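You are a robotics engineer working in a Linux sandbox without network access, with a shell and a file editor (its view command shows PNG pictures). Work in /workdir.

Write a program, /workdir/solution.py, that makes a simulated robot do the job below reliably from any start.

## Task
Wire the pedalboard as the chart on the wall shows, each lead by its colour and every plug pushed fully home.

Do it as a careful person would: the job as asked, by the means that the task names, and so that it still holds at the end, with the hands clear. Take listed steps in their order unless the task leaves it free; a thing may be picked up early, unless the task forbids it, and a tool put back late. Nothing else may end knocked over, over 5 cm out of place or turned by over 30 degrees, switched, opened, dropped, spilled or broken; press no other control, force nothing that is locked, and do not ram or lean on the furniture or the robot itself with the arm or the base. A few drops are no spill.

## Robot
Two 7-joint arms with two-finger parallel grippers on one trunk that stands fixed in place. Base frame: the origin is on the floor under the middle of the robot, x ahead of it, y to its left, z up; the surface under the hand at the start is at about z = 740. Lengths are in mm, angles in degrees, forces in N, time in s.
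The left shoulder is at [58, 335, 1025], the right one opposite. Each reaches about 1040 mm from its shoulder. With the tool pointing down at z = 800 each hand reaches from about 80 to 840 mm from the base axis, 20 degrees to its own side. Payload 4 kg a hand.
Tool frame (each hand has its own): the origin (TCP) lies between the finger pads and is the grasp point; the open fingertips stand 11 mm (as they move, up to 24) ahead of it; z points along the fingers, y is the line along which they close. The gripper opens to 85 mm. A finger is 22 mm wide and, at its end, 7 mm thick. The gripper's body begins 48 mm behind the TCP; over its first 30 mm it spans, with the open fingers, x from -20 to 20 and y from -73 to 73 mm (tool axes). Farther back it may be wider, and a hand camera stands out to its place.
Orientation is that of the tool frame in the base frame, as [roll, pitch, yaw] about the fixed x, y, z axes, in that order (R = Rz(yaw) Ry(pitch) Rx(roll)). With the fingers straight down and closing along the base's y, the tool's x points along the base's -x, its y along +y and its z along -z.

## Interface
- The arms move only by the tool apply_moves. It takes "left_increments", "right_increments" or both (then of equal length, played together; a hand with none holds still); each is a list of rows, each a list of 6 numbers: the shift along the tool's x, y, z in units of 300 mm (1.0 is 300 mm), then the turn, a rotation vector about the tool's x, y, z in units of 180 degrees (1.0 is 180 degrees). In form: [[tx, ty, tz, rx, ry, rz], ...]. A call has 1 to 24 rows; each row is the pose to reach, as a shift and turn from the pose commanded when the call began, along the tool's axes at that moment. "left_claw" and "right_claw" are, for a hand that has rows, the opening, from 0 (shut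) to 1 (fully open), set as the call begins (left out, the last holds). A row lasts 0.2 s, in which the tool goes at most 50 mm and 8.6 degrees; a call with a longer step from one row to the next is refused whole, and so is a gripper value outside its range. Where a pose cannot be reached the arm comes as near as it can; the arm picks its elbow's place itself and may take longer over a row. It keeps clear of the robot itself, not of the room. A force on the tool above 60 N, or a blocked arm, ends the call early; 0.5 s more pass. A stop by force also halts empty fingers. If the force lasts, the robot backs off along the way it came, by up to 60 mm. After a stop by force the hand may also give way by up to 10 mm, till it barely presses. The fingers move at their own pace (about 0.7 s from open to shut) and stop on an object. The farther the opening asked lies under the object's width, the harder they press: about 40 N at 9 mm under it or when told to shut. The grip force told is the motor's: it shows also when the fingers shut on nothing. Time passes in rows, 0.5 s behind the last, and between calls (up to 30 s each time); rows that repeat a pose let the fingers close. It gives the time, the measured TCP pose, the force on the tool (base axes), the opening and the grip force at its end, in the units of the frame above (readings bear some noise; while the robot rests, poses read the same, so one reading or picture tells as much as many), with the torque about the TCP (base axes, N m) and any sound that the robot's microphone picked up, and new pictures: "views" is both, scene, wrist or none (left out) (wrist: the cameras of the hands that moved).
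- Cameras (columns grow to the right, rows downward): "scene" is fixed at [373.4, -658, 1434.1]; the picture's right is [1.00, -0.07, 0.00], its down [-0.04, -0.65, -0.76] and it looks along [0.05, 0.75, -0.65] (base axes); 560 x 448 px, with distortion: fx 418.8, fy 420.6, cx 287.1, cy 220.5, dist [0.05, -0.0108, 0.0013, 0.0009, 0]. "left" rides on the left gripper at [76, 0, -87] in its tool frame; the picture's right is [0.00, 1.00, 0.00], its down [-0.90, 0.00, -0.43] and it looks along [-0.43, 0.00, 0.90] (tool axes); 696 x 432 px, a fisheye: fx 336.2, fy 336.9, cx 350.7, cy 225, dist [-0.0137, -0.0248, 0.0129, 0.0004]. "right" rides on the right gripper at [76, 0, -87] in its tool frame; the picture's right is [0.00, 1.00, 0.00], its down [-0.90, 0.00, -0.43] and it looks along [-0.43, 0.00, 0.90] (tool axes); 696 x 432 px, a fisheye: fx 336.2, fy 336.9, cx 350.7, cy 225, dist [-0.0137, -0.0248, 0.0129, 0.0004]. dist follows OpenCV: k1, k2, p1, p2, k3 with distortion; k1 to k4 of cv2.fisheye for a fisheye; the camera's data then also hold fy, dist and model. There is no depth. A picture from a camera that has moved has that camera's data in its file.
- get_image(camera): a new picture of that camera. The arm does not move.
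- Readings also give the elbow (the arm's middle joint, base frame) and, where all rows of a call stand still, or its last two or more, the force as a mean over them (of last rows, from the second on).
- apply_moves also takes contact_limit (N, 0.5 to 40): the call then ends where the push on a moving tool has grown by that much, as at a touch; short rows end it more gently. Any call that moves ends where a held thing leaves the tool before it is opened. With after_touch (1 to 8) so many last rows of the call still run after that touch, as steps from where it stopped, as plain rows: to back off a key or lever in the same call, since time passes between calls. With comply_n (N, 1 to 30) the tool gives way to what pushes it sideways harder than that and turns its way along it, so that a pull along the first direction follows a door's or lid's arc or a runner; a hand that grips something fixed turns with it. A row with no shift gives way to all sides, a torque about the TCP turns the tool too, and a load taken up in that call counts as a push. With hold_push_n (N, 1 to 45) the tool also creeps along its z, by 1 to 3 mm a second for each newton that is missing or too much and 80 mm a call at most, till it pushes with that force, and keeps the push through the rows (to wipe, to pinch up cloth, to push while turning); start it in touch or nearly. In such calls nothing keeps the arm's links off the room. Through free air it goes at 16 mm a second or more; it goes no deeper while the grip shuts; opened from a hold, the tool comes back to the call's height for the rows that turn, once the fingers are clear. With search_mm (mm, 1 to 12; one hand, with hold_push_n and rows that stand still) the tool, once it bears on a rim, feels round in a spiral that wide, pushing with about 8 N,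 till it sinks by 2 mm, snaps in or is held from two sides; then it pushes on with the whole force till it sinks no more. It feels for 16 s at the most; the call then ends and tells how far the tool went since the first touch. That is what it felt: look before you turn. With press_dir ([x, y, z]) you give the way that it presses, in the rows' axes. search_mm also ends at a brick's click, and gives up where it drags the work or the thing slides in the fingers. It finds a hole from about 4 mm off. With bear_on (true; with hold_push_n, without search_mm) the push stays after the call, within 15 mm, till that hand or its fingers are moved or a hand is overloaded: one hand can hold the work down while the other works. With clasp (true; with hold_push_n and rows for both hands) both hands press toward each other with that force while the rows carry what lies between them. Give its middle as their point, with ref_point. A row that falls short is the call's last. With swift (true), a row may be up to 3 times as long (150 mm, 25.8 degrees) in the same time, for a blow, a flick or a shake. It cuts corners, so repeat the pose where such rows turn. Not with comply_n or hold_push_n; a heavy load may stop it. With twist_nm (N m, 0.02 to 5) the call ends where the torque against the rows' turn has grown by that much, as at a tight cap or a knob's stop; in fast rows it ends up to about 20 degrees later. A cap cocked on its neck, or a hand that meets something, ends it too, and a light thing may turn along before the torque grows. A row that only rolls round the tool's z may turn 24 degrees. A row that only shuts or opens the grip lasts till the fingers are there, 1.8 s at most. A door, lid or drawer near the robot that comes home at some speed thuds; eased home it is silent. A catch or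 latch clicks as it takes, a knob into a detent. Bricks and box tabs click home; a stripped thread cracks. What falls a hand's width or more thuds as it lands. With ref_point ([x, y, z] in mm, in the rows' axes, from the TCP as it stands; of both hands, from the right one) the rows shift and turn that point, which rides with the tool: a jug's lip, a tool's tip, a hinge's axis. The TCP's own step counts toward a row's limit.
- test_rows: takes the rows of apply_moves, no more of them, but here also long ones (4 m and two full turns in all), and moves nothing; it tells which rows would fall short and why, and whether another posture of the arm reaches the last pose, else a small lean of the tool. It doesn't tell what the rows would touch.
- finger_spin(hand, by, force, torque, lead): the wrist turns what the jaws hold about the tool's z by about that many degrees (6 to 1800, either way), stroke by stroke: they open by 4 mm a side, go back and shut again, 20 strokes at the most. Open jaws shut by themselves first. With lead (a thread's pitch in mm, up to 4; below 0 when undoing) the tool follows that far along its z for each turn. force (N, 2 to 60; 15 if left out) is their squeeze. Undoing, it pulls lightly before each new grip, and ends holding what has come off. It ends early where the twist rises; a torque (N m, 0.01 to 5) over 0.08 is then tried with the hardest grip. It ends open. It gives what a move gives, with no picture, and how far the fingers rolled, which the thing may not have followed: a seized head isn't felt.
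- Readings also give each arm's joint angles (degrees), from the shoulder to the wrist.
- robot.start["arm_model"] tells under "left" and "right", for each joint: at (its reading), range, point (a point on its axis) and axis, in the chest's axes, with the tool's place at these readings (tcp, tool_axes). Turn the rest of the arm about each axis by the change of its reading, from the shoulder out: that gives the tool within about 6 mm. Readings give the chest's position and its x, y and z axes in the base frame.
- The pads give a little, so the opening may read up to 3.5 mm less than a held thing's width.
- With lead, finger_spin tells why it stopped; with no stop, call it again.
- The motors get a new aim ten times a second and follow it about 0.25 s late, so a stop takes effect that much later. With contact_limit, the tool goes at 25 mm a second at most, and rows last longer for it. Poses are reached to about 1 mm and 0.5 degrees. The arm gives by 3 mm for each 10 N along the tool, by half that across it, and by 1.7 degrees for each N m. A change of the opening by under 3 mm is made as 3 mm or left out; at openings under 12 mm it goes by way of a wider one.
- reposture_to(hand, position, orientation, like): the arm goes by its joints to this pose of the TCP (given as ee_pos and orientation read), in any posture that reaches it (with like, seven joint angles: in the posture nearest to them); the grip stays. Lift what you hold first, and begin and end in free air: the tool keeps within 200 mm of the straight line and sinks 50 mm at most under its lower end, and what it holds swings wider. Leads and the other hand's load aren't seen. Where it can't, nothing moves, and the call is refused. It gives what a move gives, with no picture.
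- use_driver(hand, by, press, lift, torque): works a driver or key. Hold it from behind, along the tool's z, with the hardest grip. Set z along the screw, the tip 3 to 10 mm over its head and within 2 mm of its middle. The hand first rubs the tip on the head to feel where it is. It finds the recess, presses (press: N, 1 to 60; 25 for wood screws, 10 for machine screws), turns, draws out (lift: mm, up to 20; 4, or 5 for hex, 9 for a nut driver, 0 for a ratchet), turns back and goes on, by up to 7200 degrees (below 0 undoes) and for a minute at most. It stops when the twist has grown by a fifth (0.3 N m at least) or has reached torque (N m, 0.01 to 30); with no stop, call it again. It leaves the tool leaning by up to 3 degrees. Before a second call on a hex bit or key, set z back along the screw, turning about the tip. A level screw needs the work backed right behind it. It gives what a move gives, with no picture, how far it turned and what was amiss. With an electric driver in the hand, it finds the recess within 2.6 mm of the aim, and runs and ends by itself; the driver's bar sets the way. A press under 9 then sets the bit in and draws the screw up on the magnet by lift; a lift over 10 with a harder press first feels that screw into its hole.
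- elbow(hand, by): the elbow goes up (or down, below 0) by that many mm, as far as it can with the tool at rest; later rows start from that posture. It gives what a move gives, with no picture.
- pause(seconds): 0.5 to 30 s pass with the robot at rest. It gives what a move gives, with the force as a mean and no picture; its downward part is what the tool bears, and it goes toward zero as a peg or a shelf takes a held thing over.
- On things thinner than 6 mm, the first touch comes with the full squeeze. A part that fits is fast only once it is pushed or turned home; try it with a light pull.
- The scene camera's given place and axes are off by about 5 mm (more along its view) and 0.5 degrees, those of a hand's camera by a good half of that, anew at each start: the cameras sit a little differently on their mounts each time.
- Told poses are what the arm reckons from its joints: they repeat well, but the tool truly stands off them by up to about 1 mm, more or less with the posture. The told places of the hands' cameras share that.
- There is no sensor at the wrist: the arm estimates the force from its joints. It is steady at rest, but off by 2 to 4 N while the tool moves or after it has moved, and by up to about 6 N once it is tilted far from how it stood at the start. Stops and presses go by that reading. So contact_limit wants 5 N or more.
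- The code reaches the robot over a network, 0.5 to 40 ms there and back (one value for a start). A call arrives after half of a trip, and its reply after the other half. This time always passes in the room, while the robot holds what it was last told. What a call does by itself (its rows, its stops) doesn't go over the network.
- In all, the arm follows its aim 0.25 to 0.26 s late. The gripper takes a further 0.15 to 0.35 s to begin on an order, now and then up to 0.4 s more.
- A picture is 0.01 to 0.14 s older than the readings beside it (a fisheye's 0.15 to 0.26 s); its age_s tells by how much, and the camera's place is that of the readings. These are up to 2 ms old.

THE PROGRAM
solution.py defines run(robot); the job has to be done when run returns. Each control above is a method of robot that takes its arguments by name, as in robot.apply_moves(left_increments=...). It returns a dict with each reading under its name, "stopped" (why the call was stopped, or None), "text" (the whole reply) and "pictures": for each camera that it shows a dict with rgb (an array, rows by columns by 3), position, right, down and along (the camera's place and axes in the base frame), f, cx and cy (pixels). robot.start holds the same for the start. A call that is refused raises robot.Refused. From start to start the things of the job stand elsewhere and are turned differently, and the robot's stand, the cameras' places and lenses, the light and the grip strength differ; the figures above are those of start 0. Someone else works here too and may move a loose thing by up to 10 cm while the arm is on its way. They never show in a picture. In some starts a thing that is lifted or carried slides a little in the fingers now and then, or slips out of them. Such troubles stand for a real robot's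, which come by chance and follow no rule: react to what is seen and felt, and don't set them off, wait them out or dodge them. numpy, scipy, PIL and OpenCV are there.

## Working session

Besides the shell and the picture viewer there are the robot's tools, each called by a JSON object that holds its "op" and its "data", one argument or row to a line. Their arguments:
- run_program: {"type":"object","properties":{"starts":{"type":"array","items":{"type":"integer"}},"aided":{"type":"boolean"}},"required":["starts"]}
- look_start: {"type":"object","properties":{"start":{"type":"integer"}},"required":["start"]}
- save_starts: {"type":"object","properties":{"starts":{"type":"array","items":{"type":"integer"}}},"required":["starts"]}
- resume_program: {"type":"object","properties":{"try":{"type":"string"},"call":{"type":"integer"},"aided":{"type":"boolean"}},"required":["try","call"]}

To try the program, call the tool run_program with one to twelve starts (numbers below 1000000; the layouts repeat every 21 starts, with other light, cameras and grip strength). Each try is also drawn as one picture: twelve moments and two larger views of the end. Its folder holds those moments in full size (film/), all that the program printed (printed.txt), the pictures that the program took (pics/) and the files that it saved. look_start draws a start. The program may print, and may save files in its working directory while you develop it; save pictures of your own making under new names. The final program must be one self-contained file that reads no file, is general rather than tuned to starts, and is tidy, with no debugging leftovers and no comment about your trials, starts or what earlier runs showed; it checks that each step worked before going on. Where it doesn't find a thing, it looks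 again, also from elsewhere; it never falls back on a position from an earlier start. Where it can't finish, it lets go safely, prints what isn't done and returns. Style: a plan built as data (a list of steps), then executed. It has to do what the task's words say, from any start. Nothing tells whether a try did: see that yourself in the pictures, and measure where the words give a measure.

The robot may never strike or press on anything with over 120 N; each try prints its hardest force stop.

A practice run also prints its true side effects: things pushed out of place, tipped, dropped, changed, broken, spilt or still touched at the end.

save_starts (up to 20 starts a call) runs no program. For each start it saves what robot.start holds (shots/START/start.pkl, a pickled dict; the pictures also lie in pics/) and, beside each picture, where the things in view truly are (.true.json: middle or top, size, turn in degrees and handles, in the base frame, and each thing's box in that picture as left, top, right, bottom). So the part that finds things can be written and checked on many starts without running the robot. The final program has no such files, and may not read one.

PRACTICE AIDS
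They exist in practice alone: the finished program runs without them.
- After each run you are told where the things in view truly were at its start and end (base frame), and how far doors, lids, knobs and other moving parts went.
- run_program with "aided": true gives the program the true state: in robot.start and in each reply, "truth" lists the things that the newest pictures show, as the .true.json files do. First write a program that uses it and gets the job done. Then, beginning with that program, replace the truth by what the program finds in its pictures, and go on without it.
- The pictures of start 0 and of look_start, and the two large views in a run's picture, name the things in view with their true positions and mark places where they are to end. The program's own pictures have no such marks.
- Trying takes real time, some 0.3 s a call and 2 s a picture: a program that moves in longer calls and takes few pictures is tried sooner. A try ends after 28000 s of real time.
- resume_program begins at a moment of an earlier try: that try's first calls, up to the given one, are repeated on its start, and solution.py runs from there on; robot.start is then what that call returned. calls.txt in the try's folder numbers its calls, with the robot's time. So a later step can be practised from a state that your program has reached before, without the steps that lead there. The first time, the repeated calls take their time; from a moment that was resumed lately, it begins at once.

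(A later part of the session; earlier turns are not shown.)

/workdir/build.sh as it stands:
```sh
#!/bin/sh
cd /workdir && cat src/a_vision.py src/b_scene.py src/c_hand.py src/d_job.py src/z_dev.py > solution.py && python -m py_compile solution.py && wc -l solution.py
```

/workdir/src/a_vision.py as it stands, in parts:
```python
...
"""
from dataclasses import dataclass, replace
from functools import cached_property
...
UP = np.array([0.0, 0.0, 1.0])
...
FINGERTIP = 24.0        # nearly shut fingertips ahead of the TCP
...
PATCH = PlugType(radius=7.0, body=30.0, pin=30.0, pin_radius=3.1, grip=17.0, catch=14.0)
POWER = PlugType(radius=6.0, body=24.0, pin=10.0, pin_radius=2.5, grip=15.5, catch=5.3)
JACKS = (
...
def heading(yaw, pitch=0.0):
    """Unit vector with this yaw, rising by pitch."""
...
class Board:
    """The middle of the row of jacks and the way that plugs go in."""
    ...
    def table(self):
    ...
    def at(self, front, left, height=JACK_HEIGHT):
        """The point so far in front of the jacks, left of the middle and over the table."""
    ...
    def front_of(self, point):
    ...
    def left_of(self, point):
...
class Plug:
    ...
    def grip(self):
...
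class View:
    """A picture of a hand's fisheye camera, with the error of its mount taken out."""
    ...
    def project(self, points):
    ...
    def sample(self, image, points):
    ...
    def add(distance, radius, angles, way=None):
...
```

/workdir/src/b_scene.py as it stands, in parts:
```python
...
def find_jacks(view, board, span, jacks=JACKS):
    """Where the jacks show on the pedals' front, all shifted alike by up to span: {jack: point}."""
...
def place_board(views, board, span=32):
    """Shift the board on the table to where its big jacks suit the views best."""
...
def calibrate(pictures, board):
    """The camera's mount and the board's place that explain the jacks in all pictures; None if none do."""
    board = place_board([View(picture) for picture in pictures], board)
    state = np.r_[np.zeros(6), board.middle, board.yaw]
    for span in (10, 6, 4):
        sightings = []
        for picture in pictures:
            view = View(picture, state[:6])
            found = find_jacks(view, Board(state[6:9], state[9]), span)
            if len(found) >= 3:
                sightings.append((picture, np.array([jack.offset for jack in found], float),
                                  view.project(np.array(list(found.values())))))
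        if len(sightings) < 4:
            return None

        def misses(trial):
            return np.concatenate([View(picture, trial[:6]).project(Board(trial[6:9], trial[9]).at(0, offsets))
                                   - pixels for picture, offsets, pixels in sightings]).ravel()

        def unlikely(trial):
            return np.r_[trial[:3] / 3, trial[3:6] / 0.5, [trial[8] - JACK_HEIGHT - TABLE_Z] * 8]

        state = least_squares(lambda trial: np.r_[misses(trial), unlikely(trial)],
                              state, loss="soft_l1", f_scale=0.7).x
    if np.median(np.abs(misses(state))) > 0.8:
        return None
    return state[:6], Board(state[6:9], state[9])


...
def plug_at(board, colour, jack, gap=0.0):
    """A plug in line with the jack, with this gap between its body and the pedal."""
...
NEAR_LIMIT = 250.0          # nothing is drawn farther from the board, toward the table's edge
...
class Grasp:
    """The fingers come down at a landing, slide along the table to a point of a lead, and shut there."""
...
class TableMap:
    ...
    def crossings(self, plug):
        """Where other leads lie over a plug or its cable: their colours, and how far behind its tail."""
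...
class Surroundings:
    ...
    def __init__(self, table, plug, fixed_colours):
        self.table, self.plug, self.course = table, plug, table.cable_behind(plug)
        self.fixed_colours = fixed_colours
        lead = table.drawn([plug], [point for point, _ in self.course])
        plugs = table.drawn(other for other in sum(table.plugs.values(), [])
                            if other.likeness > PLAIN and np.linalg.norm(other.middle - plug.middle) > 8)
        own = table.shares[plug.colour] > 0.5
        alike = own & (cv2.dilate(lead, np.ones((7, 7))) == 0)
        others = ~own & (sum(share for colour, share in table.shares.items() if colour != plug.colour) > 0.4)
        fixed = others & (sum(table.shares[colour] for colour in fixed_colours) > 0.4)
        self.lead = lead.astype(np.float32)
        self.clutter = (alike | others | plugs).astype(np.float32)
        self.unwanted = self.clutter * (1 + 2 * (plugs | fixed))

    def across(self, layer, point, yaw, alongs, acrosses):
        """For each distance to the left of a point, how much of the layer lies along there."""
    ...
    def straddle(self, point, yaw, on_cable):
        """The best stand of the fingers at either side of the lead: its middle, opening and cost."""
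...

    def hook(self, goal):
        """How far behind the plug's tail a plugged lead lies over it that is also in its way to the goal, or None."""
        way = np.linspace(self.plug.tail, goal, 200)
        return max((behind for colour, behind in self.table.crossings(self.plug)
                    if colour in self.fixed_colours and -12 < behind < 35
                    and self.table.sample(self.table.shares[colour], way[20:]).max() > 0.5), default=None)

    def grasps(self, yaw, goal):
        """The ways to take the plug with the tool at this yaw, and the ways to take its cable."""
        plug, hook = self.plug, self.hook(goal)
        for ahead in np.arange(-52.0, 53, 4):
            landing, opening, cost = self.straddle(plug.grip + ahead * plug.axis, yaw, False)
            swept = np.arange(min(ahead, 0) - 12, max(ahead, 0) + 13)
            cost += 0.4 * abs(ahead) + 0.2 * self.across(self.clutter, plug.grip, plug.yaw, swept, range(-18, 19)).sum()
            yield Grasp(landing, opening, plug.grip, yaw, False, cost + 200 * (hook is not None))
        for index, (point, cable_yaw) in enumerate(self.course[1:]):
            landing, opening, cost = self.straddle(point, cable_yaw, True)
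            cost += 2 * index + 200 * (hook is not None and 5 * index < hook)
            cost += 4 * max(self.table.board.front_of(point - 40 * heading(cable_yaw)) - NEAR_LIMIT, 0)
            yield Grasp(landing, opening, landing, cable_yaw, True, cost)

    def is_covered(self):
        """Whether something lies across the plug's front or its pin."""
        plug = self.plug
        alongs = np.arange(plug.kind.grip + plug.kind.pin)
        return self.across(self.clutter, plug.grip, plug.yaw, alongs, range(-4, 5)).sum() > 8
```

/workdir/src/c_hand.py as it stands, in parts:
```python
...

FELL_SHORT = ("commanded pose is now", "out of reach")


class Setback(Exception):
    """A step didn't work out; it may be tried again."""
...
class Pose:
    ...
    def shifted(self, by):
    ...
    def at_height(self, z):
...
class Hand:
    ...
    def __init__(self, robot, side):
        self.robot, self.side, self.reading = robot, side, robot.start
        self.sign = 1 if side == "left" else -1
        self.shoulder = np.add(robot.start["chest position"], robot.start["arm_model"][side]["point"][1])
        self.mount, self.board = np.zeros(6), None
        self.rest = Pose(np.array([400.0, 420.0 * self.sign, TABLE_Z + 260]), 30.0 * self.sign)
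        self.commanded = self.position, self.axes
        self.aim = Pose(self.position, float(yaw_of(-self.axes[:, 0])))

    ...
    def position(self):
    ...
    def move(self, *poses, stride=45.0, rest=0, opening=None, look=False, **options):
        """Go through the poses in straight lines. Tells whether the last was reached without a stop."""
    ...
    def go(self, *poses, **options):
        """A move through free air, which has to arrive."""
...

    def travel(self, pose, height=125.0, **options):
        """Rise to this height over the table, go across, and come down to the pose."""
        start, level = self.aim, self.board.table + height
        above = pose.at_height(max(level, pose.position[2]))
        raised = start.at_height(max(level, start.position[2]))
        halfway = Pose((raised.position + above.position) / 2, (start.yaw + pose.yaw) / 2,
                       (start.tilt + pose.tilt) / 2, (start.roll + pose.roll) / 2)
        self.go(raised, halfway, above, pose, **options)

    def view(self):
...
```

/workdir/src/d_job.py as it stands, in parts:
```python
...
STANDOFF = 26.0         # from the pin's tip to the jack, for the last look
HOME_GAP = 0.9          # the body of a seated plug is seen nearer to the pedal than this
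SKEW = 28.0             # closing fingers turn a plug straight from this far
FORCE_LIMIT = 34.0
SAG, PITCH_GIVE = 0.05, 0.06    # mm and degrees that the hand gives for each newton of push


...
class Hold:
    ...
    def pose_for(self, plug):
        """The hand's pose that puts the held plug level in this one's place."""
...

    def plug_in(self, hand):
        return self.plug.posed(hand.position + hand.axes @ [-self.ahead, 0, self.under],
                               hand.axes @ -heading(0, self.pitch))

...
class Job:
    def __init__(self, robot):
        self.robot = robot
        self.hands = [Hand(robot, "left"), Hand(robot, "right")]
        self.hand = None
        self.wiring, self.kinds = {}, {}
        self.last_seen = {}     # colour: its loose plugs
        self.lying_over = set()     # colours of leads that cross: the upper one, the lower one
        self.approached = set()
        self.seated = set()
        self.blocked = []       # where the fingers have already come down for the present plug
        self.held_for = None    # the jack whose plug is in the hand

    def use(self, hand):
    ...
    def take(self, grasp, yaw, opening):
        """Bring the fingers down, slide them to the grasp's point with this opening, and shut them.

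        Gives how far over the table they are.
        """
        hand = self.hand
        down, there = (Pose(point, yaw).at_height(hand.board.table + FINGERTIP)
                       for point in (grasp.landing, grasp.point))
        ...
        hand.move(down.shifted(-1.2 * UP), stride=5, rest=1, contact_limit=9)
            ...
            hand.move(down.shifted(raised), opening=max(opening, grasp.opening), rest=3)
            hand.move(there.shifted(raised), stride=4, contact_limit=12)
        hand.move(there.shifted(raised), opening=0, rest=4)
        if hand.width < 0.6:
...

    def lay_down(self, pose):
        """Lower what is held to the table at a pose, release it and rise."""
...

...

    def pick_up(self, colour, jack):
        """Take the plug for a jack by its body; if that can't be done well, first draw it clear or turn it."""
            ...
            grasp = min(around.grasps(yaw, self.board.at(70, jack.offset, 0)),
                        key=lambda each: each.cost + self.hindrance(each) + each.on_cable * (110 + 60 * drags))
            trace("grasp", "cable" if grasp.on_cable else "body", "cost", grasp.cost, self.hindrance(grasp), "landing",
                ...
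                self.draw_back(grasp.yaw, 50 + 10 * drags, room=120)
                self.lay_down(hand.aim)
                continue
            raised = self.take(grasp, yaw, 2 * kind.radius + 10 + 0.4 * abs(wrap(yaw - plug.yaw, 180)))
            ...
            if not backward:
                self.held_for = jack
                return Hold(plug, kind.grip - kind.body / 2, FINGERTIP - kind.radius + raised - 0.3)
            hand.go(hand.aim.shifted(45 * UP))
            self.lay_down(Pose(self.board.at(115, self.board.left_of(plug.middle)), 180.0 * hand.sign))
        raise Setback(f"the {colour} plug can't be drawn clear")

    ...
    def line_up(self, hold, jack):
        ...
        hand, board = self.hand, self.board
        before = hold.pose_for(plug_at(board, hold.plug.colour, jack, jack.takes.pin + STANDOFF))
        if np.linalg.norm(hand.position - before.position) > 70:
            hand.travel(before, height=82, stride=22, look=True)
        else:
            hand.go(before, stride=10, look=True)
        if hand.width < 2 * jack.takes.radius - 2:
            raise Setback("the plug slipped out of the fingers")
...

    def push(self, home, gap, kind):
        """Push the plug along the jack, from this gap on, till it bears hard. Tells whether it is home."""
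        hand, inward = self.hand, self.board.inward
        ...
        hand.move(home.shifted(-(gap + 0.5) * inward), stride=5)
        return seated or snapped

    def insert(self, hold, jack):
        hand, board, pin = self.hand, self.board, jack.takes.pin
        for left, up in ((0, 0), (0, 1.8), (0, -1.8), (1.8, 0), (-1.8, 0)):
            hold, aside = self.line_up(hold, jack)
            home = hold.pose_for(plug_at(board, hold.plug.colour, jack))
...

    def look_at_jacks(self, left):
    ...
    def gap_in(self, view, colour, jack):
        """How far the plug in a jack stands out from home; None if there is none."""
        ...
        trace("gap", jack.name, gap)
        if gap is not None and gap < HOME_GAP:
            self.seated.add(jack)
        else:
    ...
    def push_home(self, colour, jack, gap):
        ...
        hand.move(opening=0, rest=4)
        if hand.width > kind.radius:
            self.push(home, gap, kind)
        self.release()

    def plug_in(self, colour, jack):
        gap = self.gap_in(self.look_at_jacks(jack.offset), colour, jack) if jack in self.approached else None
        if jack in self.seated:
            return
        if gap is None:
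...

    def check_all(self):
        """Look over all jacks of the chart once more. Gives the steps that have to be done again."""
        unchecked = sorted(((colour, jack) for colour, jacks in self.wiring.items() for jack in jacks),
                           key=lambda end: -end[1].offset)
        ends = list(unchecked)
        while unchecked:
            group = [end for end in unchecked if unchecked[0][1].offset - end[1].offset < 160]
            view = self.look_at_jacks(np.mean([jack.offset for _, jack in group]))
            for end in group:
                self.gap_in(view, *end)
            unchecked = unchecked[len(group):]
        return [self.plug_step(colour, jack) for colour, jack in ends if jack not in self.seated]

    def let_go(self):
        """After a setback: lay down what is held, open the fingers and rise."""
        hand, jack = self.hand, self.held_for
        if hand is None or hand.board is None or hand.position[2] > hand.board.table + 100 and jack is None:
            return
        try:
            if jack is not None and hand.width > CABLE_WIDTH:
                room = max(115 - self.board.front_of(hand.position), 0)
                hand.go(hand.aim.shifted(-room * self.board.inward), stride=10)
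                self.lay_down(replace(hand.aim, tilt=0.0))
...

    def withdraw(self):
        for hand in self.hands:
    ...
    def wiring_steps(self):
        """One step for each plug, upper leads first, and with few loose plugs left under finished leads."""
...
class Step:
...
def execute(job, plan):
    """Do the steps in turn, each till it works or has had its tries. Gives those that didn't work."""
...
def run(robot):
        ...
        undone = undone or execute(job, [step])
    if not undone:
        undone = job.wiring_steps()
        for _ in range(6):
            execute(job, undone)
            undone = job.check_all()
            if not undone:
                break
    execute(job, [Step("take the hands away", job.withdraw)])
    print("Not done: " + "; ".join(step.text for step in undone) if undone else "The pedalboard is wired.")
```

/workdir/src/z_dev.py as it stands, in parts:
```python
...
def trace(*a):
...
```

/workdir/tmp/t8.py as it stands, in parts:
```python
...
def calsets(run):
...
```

```bash
cd /workdir && cat > tmp/t12.py <<'EOF'
exec(open('/workdir/tmp/t8.py').read().split("if __name__=='__main__':\n  for run")[0])
side,pics,b0,cal=next(calsets('017_start214'))
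board=place_board([View(p) for p in pics],b0)
state = np.r_[np.zeros(6), board.middle, board.yaw]
for span in (10,6,4):
    sightings=[]
    for picture in pics:
        view = View(picture, state[:6]); B=Board(state[6:9], state[9])
        found = find_jacks(view, B, span)
        print(len(found), np.mean([p-B.at(0,j.offset) for j,p in found.items()],0)[1:] if found else None,end='; ')
        if len(found) >= 3:
            sightings.append((picture, np.array([jack.offset for jack in found], float), view.project(np.array(list(found.values())))))
    def misses(trial):
        return np.concatenate([View(picture, trial[:6]).project(Board(trial[6:9], trial[9]).at(0, offsets)) - pixels for picture, offsets, pixels in sightings]).ravel()
    def unlikely(trial):
        return np.r_[trial[:3] / 3, trial[3:6] / 0.5, [trial[8] - JACK_HEIGHT - TABLE_Z] * 8]
    state = least_squares(lambda trial: np.r_[misses(trial), unlikely(trial)], state, loss="soft_l1", f_scale=0.7).x
    print('\n',span,state,np.median(np.abs(misses(state))))
EOF
python tmp/t12.py
```

```text
2 [-1.52 -1.25]; 2 [ 1.45 -0.79]; 2 [-4.21 -1.28]; 2 [-3.97 -0.31]; 3 [ 1.64 -1.68]; 4 [ 1.08 -3.52]; 2 [ 1.42 -1.68]; 2 [-4.32 -2.06]; 4 [ 0.1  -2.59]; 
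 10 [ -1.27   2.79  -3.08  -0.35   0.22   0.26 536.58  14.46 783.47  -0.68] 0.18789046717137126
6 [0.33 0.92]; 5 [0.89 0.8 ]; 7 [-0.4   1.21]; 5 [-0.91  1.81]; 5 [0.22 0.02]; 5 [-0.4  -0.03]; 3 [0.61 0.44]; 6 [-0.42  1.3 ]; 4 [ 0.31 -0.19]; 
 6 [  1.4    1.85  -4.64  -0.62   0.11   0.13 538.87  16.99 783.56  -0.11] 0.14622448653673814
9 [0.36 0.23]; 7 [0.56 0.1 ]; 11 [ 0.48 -0.05]; 9 [0.18 0.22]; 7 [0.17 0.01]; 8 [ 0.39 -0.17]; 7 [ 1.09 -0.07]; 8 [0.45 0.14]; 6 [ 0.46 -0.51]; 
 4 [  1.95   1.83  -4.95  -0.67  -0.03   0.12 539.3   16.99 783.58  -0.01] 0.15677533794543308
```

```bash
cd /workdir && python - <<'EOF'
def sub(f,a,b,n=1):
    s=open(f).read(); assert s.count(a)==1,(f,a,s.count(a)); open(f,'w').write(s.replace(a,b))
def between(f,a,b,new):
    s=open(f).read(); i=s.index(a); j=s.index(b,i); open(f,'w').write(s[:i]+new+s[j:])
A,B,C,D='src/a_vision.py','src/b_scene.py','src/c_hand.py','src/d_job.py'
sub(A,"grip=15.5, catch=5.3","grip=17.0, catch=5.3")
sub(B,"for span in (10, 6, 4):","for span in (10, 8, 6, 4):")
sub(B,"if len(found) >= 3:","if len(found) >= 2:")
sub(B,"if len(sightings) < 4:","if len(sightings) < 3:")
sub(B,"    if np.median(np.abs(misses(state))) > 0.8:","    if len(misses(state)) < 60 or np.median(np.abs(misses(state))) > 0.8:")
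between(B,"    def hook(self, goal):","    def is_covered(self):",'''    def hook(self, goal):
        """How far behind the plug's tail a plugged lead lies over it that is also in its way to the goal, or None."""
        way = np.linspace(self.plug.tail, goal, 200)
        return max((behind for colour, behind in self.table.crossings(self.plug)
                    if colour in self.fixed_colours and -25 < behind < 35
                    and self.table.sample(self.table.shares[colour], way[20:]).max() > 0.5), default=None)

    def swept(self, layer, start, end):
        """How much of the layer the fingers sweep between two places along the plug, ahead of its grip."""
        alongs = np.arange(min(start, end) - 11, max(start, end) + 12)
        return self.across(layer, self.plug.grip, self.plug.yaw, alongs, range(-17, 18)).sum()

    def grasps(self, yaw, goal):
        """The ways to take the plug with the tool at this yaw, and the ways to take its cable."""
        plug, hook = self.plug, self.hook(goal)
        risk = 200 * (hook is not None) + self.is_covered() * self.swept(self.fixed, -22, -plug.kind.pin - 15)
        for ahead in np.arange(-52.0, 53, 4):
            landing, opening, cost = self.straddle(plug.grip + ahead * plug.axis, yaw, False)
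            cost += 0.4 * abs(ahead) + self.swept(self.clutter, ahead, 0) * (0.7 if ahead < 0 else 0.4)
            yield Grasp(landing, opening, plug.grip, yaw, False, cost + risk)
        for index, (point, cable_yaw) in enumerate(self.course[1:]):
            landing, opening, cost = self.straddle(point, cable_yaw, True)
            cost += 2 * index + 200 * (hook is not None and 5 * index < hook)
            cost += 0.5 * self.across(self.fixed, point, cable_yaw, np.arange(-60, -11), range(-9, 10)).sum()
            cost += 4 * max(self.table.board.front_of(point - 40 * heading(cable_yaw)) - NEAR_LIMIT, 0)
            yield Grasp(landing, opening, landing, cable_yaw, True, cost)

''')
sub(B,'''        self.lead = lead.astype(np.float32)
        self.clutter = (alike | others | plugs).astype(np.float32)
''','''        self.lead, self.fixed, self.clutter = np.float32([lead, fixed, alike | others | plugs])
''')

# guarded carrying
sub(C,'''    def travel(self, pose, height=125.0, **options):
        """Rise to this height over the table, go across, and come down to the pose."""
        start, level = self.aim, self.board.table + height
''','''    def route(self, pose, height):
        """The poses that rise to this height over the table, go across, and come down to the pose."""
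        start, level = self.aim, self.board.table + height
''')
sub(C,'''        self.go(raised, halfway, above, pose, **options)
''','''        return raised, halfway, above, pose

    def travel(self, pose, height=125.0, **options):
        self.go(*self.route(pose, height), **options)

    def carry(self, *poses):
        """Move with a lead in the fingers, and note the way back. Ends where the lead pulls hard."""
        for pose in poses:
            self.way_back.append(self.aim)
            if not self.move(pose, stride=15, contact_limit=TUG_LIMIT):
                trace("tug", self.force)
                raise Setback("the lead is caught")
''')
sub(C,'''FELL_SHORT = ("commanded pose is now", "out of reach")
''','''FELL_SHORT = ("commanded pose is now", "out of reach")
TUG_LIMIT = 11.0
''')
sub(C,'''        self.mount, self.board = np.zeros(6), None
''','''        self.mount, self.board = np.zeros(6), None
        self.way_back = []      # the poses through which the lead in the fingers was carried
''')
sub(D,'''        self.held_for = None    # the jack whose plug is in the hand
''','''        self.pressed = set()    # jacks whose plug got a second push
''')
sub(D,'''            hand.move(there.shifted(raised), stride=4, contact_limit=12)
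''','''            if not hand.move(there.shifted(raised), stride=4, contact_limit=12):
                raise Setback("the fingers met something on the table")
''')
between(D,"    def lay_down(self, pose):","    def pick_up(self",'''    def lay_down(self):
        """Lower what is held to the table, release it and rise."""
        hand = self.hand
        hand.move(hand.aim.at_height(hand.board.table + FINGERTIP + 0.5), stride=5, contact_limit=9)
        self.release()

    def release(self):
        hand = self.hand
        hand.way_back.clear()
        hand.move(opening=min(max(hand.width + 8, 14), hand.OPEN), rest=3)
        hand.go(hand.aim.at_height(max(hand.position[2], hand.board.table + 100)), stride=20)

    def draw_back(self, yaw, distance, room):
        """Just clear of the table, draw what is held back from this direction, and so far out from the board."""
        hand, board = self.hand, self.board
        lifted = hand.aim.shifted(7 * UP)
        goal = lifted.position - distance * heading(yaw)
        front = np.clip(board.front_of(goal), room, max(NEAR_LIMIT, board.front_of(lifted.position)))
        goal = board.at(front, np.clip(board.left_of(goal), -270, 250), lifted.position[2] - board.table)
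        if np.linalg.norm(goal - lifted.position) > 2:
            hand.carry(lifted, replace(lifted, position=goal))

''')
sub(D,"each.on_cable * (110 + 60 * drags))","each.on_cable * (50 + 40 * drags))")
sub(D,'''                self.lay_down(hand.aim)
                continue''','''                self.lay_down()
                continue''')
sub(D,'''                self.held_for = jack
''','')
sub(D,'''            hand.go(hand.aim.shifted(45 * UP))
            self.lay_down(Pose(self.board.at(115, self.board.left_of(plug.middle)), 180.0 * hand.sign))
''','''            turned = Pose(self.board.at(115, self.board.left_of(plug.middle), 40), 180.0 * hand.sign)
            hand.carry(*hand.route(turned, 70))
            self.lay_down()
''')
sub(D,'''        if np.linalg.norm(hand.position - before.position) > 70:
            hand.travel(before, height=82, stride=22, look=True)
        else:
            hand.go(before, stride=10, look=True)
''','''        hand.go(before, stride=10, look=True)
''')
sub(D,'''        before = hold.pose_for(plug_at(board, hold.plug.colour, jack, jack.takes.pin + STANDOFF))
        hand.go(before, stride=10, look=True)
''','''        hand.go(hold.pose_before(board, jack), stride=10, look=True)
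''')
sub(D,'''    def plug_in(self, hand):''','''    def pose_before(self, board, jack):
        return self.pose_for(plug_at(board, self.plug.colour, jack, jack.takes.pin + STANDOFF))

    def plug_in(self, hand):''')
sub(D,'''Push the plug along the jack, from this gap on, till it bears hard. Tells whether it is home."""''','''Push the plug along the jack, from this gap on, till it bears hard. Tells whether the jack has it."""''')
sub(D,"        return seated or snapped\n","        return snapped or gap < kind.catch / 2\n")
sub(D,'''        for left, up in ((0, 0), (0, 1.8), (0, -1.8), (1.8, 0), (-1.8, 0)):
''','''        before = hold.pose_before(board, jack)
        hand.carry(*hand.route(before, 82))
        hand.way_back.append(before)
        for left, up in ((0, 0), (0, 2.8), (0, -2.8), (2.5, 0), (-2.5, 0)):
''')
sub(D,"        if gap is not None and gap < HOME_GAP:","        if gap is not None and gap < HOME_GAP + 0.6 * (jack in self.pressed):")
sub(D,"HOME_GAP = 0.9 ","HOME_GAP = 0.3 ")
sub(D,'''        if hand.width > kind.radius:
            self.push(home, gap, kind)
''','''        if hand.width > kind.radius:
            self.push(home, gap, kind)
            self.pressed.add(jack)
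''')
between(D,"    def check_all(self):","    def withdraw(self):",'''    def check_all(self):
        """Look over all jacks of the chart once more."""
        unchecked = sorted(((colour, jack) for colour, jacks in self.wiring.items() for jack in jacks),
                           key=lambda end: -end[1].offset)
        while unchecked:
            group = [end for end in unchecked if unchecked[0][1].offset - end[1].offset < 160]
            view = self.look_at_jacks(np.mean([jack.offset for _, jack in group]))
            for end in group:
                self.gap_in(view, *end)
            unchecked = unchecked[len(group):]

    def let_go(self):
        """After a setback: take what is held back the way it came, lay it down, open the fingers and rise."""
        hand = self.hand
        with suppress(Setback, self.robot.Refused):
            if hand is not None and hand.way_back and hand.width > 1:
                self.use(hand).move(*hand.way_back[::-1], stride=12)
        with suppress(Setback, self.robot.Refused):
            if hand is not None and hand.position[2] < hand.board.table + 95:
                self.release()

''')
sub(D,'''    def plug_in(self, colour, jack):
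        gap = self.gap_in''','''    def plug_in(self, colour, jack):
        if jack in self.seated:
            return
        gap = self.gap_in''')
between(D,"    if not undone:\n        undone = job.wiring_steps()","    execute(job, [Step(\"take the hands",'''    if not undone:
        plan = job.wiring_steps()
        for _ in range(ROUNDS):
            execute(job, [*plan, Step("look over the wiring", job.check_all)])
            undone = [step for step in plan if step.arguments[1] not in job.seated]
            if not undone:
                break
''')
sub(D,"FORCE_LIMIT = 34.0\n","FORCE_LIMIT = 34.0\nROUNDS = 6              # how often the plan is gone through for what is still undone\n")
sub(A,"from dataclasses import","from contextlib import suppress\nfrom dataclasses import")
EOF
./build.sh; python tmp/t8.py 017_start214 013_start1 013_start2 013_start7 013_start11 013_start13 | cut -c1-200; python tmp/gp.py 017_start229 144:g 153:g 162:g 233:g 251:g 345:g 017_start226 110:g 017_start225 75:o 162:g 188:g 015_start2 99:o 179:o 217:g 015_start19 165:g
```

```text
1391 solution.py
017_start214 left [535.  22.] 0 [533.  14.] ([10, 10, 11, 9, 8, 8, 8, 9, 6], array([ 1.99,  1.82, -4.97, -0.67, -0.04,  0.12]), array([539.29,  16.99, 783.57]), -0.01) 3.0
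017_start214 right [535.  22.] 0 [536.  17.] ([11, 11, 10, 7, 9, 8, 9, 8, 6], array([-0.2 ,  1.57,  1.8 , -0.14, -0.24, -0.02]), array([538.7 ,  15.67, 783.53]), -0.01) 2.9
013_start1 left [545.  20.] 0 [540.  18.] ([10, 10, 11, 9, 8, 8, 8, 8, 6], array([-1.81, -0.96, -0.44, -0.1 , -0.05, -0.11]), array([539.07,  15.86, 783.43]), 0.08) 3.0
013_start1 right [545.  20.] 0 [537.  18.] ([9, 9, 9, 6, 8, 7, 8, 8, 6], array([-2.34,  1.21,  5.57,  0.09,  0.12,  0.15]), array([539.43,  15.36, 783.46]), 0.11) 3.0
013_start2 left [529.  18.] 0 [540.  15.] ([8, 8, 10, 9, 6, 7, 7, 8, 6], array([ 0.57,  0.22, -0.11,  0.14, -0.05, -0.08]), array([539.21,  15.09, 783.54]), -0.04) 2.9
013_start7 left [571.  78.] 0 [587.  67.] ([10, 10, 11, 10, 9, 8, 9, 7, 5], array([-0.2 ,  1.5 ,  1.83, -0.02,  0.03,  0.1 ]), array([589.33,  66.57, 783.5 ]), 0.06) 3.1
013_start11 left [527. 128.] 0 [540. 114.] ([9, 10, 11, 9, 9, 7, 7, 9, 5], array([ 0.6 , -1.83, -1.15, -0.18,  0.04,  0.26]), array([538.96, 114.34, 783.62]), 0.01) 2.9
013_start11 right [527. 128.] 0 [538. 114.] ([9, 10, 10, 7, 8, 9, 9, 8, 5], array([ 0.36,  1.34, -3.89, -0.11, -0.02,  0.04]), array([539.45, 114.81, 783.76]), 0.04) 2.9
013_start13 left [571. -32.] 0 [587. -37.] ([7, 6, 10, 8, 4, 5, 4, 7, 6], array([ 1.48,  1.33,  2.47, -0.28,  0.08,  0.28]), array([589.6 , -35.06, 783.56]), 0.11) 3.0
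0.040079593658447266
```

View /workdir/tmp/a.png

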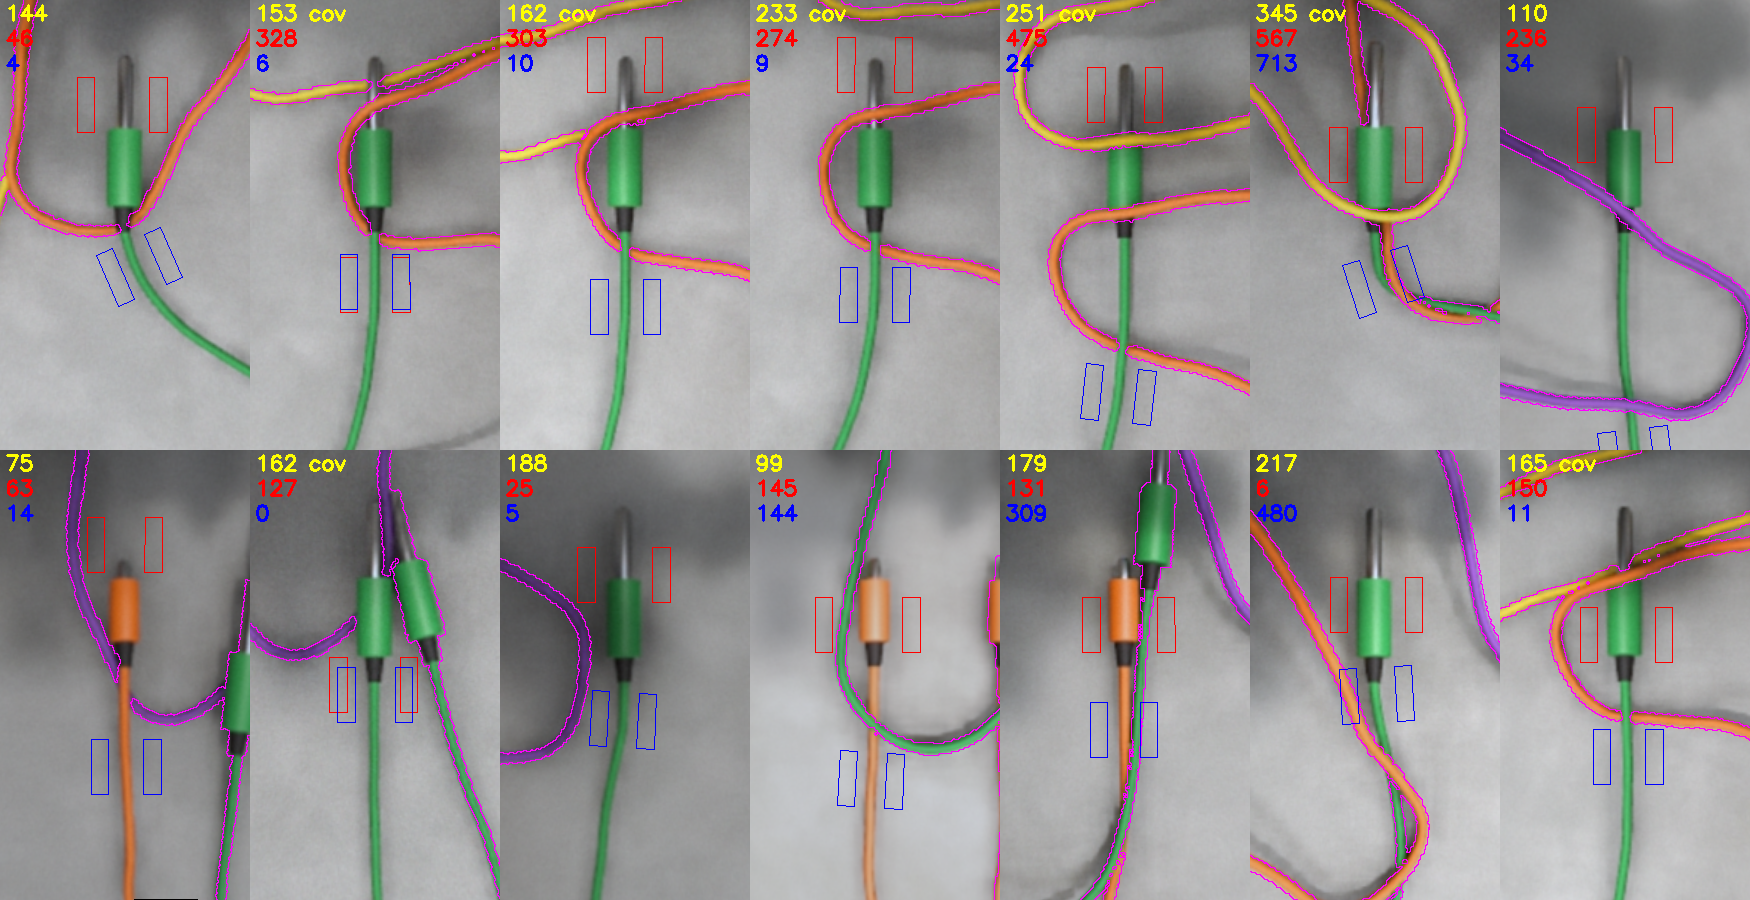

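```bash
cd /workdir && ls && wc -l src/*.py && cat build.sh && cat src/c_hand.py
```

```text
__pycache__
build.sh
pics
runs
shots
solution.py
src
src_v1
start0
tmp
  322 src/a_vision.py
  341 src/b_scene.py
  173 src/c_hand.py
  515 src/d_job.py
   40 src/z_dev.py
 1391 total
#!/bin/sh
cd /workdir && cat src/a_vision.py src/b_scene.py src/c_hand.py src/d_job.py src/z_dev.py > solution.py && python -m py_compile solution.py && wc -l solution.py


# ---------------------------------------------------------------- the hands

FELL_SHORT = ("commanded pose is now", "out of reach")
TUG_LIMIT = 11.0


class Setback(Exception):
    """A step didn't work out; it may be tried again."""


@dataclass(frozen=True)
class Pose:
    position: np.ndarray
    yaw: float = 0.0
    tilt: float = 0.0
    roll: float = 0.0

    @property
    def axes(self):
        return tool_axes(self.yaw, self.tilt, self.roll)

    def shifted(self, by):
        return replace(self, position=self.position + by)

    def at_height(self, z):
        return self.shifted((z - self.position[2]) * UP)


class Hand:
    """One arm with its gripper and camera, and the board's place as this arm reckons it."""
    OPEN = 85.0
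    REACH = 705.0
    POSTURE = (-30, 25, -45, 90, 18, 75, 140)   # elbow up and out; the wrist has room to turn outward

    def __init__(self, robot, side):
        self.robot, self.side, self.reading = robot, side, robot.start
        self.sign = 1 if side == "left" else -1
        self.shoulder = np.add(robot.start["chest position"], robot.start["arm_model"][side]["point"][1])
        self.mount, self.board = np.zeros(6), None
        self.way_back = []      # the poses through which the lead in the fingers was carried
        self.rest = Pose(np.array([400.0, 420.0 * self.sign, TABLE_Z + 260]), 30.0 * self.sign)
        self.commanded = self.position, self.axes
        self.aim = Pose(self.position, float(yaw_of(-self.axes[:, 0])))

    @property
    def position(self):
        return np.array(self.reading[f"{self.side}_ee_pos"], float)

    @property
    def axes(self):
        return Rotation.from_euler("xyz", self.reading[f"{self.side}_orientation"], degrees=True).as_matrix()

    @property
    def force(self):
        return np.array(self.reading[f"{self.side}_ft_force"], float)

    @property
    def width(self):
        return self.reading[f"{self.side}_grip_width"]

    def stretch(self, pose):
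        """How far from the shoulder the wrist is in this pose."""
        return np.linalg.norm(pose.position - 310 * pose.axes[:, 2] - self.shoulder)

    def yaw_along(self, yaw):
        """The tool's yaw nearest to this direction, counted so that the wrist turns outward to it."""
        return self.sign * np.clip(wrap(self.sign * yaw - 65) + 65, -60, 190)

    def yaw_across(self, yaw):
        """An easy yaw of the tool that grips across this direction, along it or against it."""
        return self.sign * (wrap(self.sign * yaw - 40, 180) + 40)

    def move(self, *poses, stride=45.0, rest=0, opening=None, look=False, **options):
        """Go through the poses in straight lines. Tells whether the last was reached without a stop."""
        path, (position, axes) = [], self.commanded
        for pose in poses or [self.aim]:
            turn = Rotation.from_matrix(axes.T @ pose.axes).as_rotvec()
            rows = int(np.ceil(max(np.linalg.norm(pose.position - position) / stride,
                                   np.degrees(np.linalg.norm(turn)) / 8, 1)))
            path += [(position + part * (pose.position - position),
                      axes @ Rotation.from_rotvec(part * turn).as_matrix())
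                     for part in np.arange(1, rows + 1) / rows]
            position, axes, self.aim = pose.position, pose.axes, pose
        path += path[-1:] * (rest + 2 * look)
        if opening is not None:
            options[f"{self.side}_claw"] = opening / self.OPEN
        while path:
            chunk, path = path[:20], path[20:]
            origin, frame = self.commanded
            options[f"{self.side}_increments"] = [
                np.r_[(position - origin) @ frame / 300,
                      Rotation.from_matrix(frame.T @ axes).as_rotvec() / np.pi].tolist()
                for position, axes in chunk]
            self.reading = self.robot.apply_moves(views="wrist" if look and not path else "none", **options)
            self.commanded = chunk[-1]
            if self.reading["stopped"] or any(sign in self.reading["text"] for sign in FELL_SHORT):
                self.commanded = self.position, self.axes
                turned = wrap(yaw_of(-self.axes[:, 0]) - self.aim.yaw)
                self.aim = replace(self.aim, position=self.position, yaw=self.aim.yaw + turned)
                return False
        return True

    def go(self, *poses, **options):
        """A move through free air, which has to arrive."""
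        goal = poses[-1] if poses else self.aim
        if not self.move(*poses, **options) or np.linalg.norm(self.position - goal.position) > 8:
            raise Setback(f"the {self.side} hand did not get through: {self.reading['stopped']}")

    def route(self, pose, height):
        """The poses that rise to this height over the table, go across, and come down to the pose."""
        start, level = self.aim, self.board.table + height
        above = pose.at_height(max(level, pose.position[2]))
        raised = start.at_height(max(level, start.position[2]))
        halfway = Pose((raised.position + above.position) / 2, (start.yaw + pose.yaw) / 2,
                       (start.tilt + pose.tilt) / 2, (start.roll + pose.roll) / 2)
        return raised, halfway, above, pose

    def travel(self, pose, height=125.0, **options):
        self.go(*self.route(pose, height), **options)

    def carry(self, *poses):
        """Move with a lead in the fingers, and note the way back. Ends where the lead pulls hard."""
        for pose in poses:
            self.way_back.append(self.aim)
            if not self.move(pose, stride=15, contact_limit=TUG_LIMIT):
                trace("tug", self.force)
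                raise Setback("the lead is caught")

    def view(self):
        """The picture of the last move that looked."""
        return View(self.reading["pictures"][self.side], self.mount)

    def view_of(self, other):
        """The picture of another hand's finger, placed by that finger's screws; None if they don't show."""
        cell, span, picture = 0.25, 5.0, self.reading["pictures"][self.side]
        view = View(picture, self.mount, other.board.middle - self.board.middle)
        out = np.sign((view.position - other.position) @ other.axes[:, 1]) * (other.width / 2 + 7)
        x, z = np.meshgrid(np.arange(-6 - span, 6 + span + 0.01, cell), np.arange(-13 - span, 13 + span + 0.01, cell))
        face = view.sample(view.grey, other.position + np.dstack([x, out + 0 * x, SCREWS + z]) @ other.axes.T)
        inner = (slice(round(span / cell), -round(span / cell)),) * 2
        shape = np.clip(np.minimum(np.hypot(x, np.abs(z) - 8.3) - 2.6, np.hypot(x, z) - 0.8), 0, 1)[inner]
        match = correlate(face, shape, np.ones(shape.shape, bool))
        down, along = np.array(np.unravel_index(match.argmax(), match.shape)) * cell - span
        trace("screws", match.max(), down, along)
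        shift = other.board.middle - self.board.middle - other.axes @ [along, 0, down]
        return View(picture, self.mount, shift) if match.max() > 0.5 else None

    def look_from(self, front, left, height, yaw=0.0, tilt=0.0):
        self.travel(Pose(self.board.at(front, left, height), self.board.yaw + yaw, tilt),
                    height=min(height, 125.0) if self.aim.position[2] < self.board.table + 125 else 125.0,
                    opening=self.OPEN, look=True)
        return self.view()

    @property
    def parked(self):
        return self.aim is self.rest

    def park(self):
        if not self.parked:
            self.travel(self.rest, height=260)

    def unwind(self):
        """If the wrist is wound the wrong way round, bring the arm into its working posture."""
        wrist = self.reading[f"{self.side}_joint angles"][6] + self.sign * self.aim.yaw
        if wrist < 0:
            self.move(self.aim.at_height(max(self.position[2], self.rest.position[2])))
            orientation = Rotation.from_matrix(self.rest.axes).as_euler("xyz", degrees=True)
            self.reading = self.robot.reposture_to(hand=self.side, position=self.rest.position.tolist(),
                                                   orientation=orientation.tolist(), like=list(self.POSTURE))
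            trace("unwound", self.reading["text"][-700:])
            self.commanded, self.aim = (self.position, self.axes), self.rest
```

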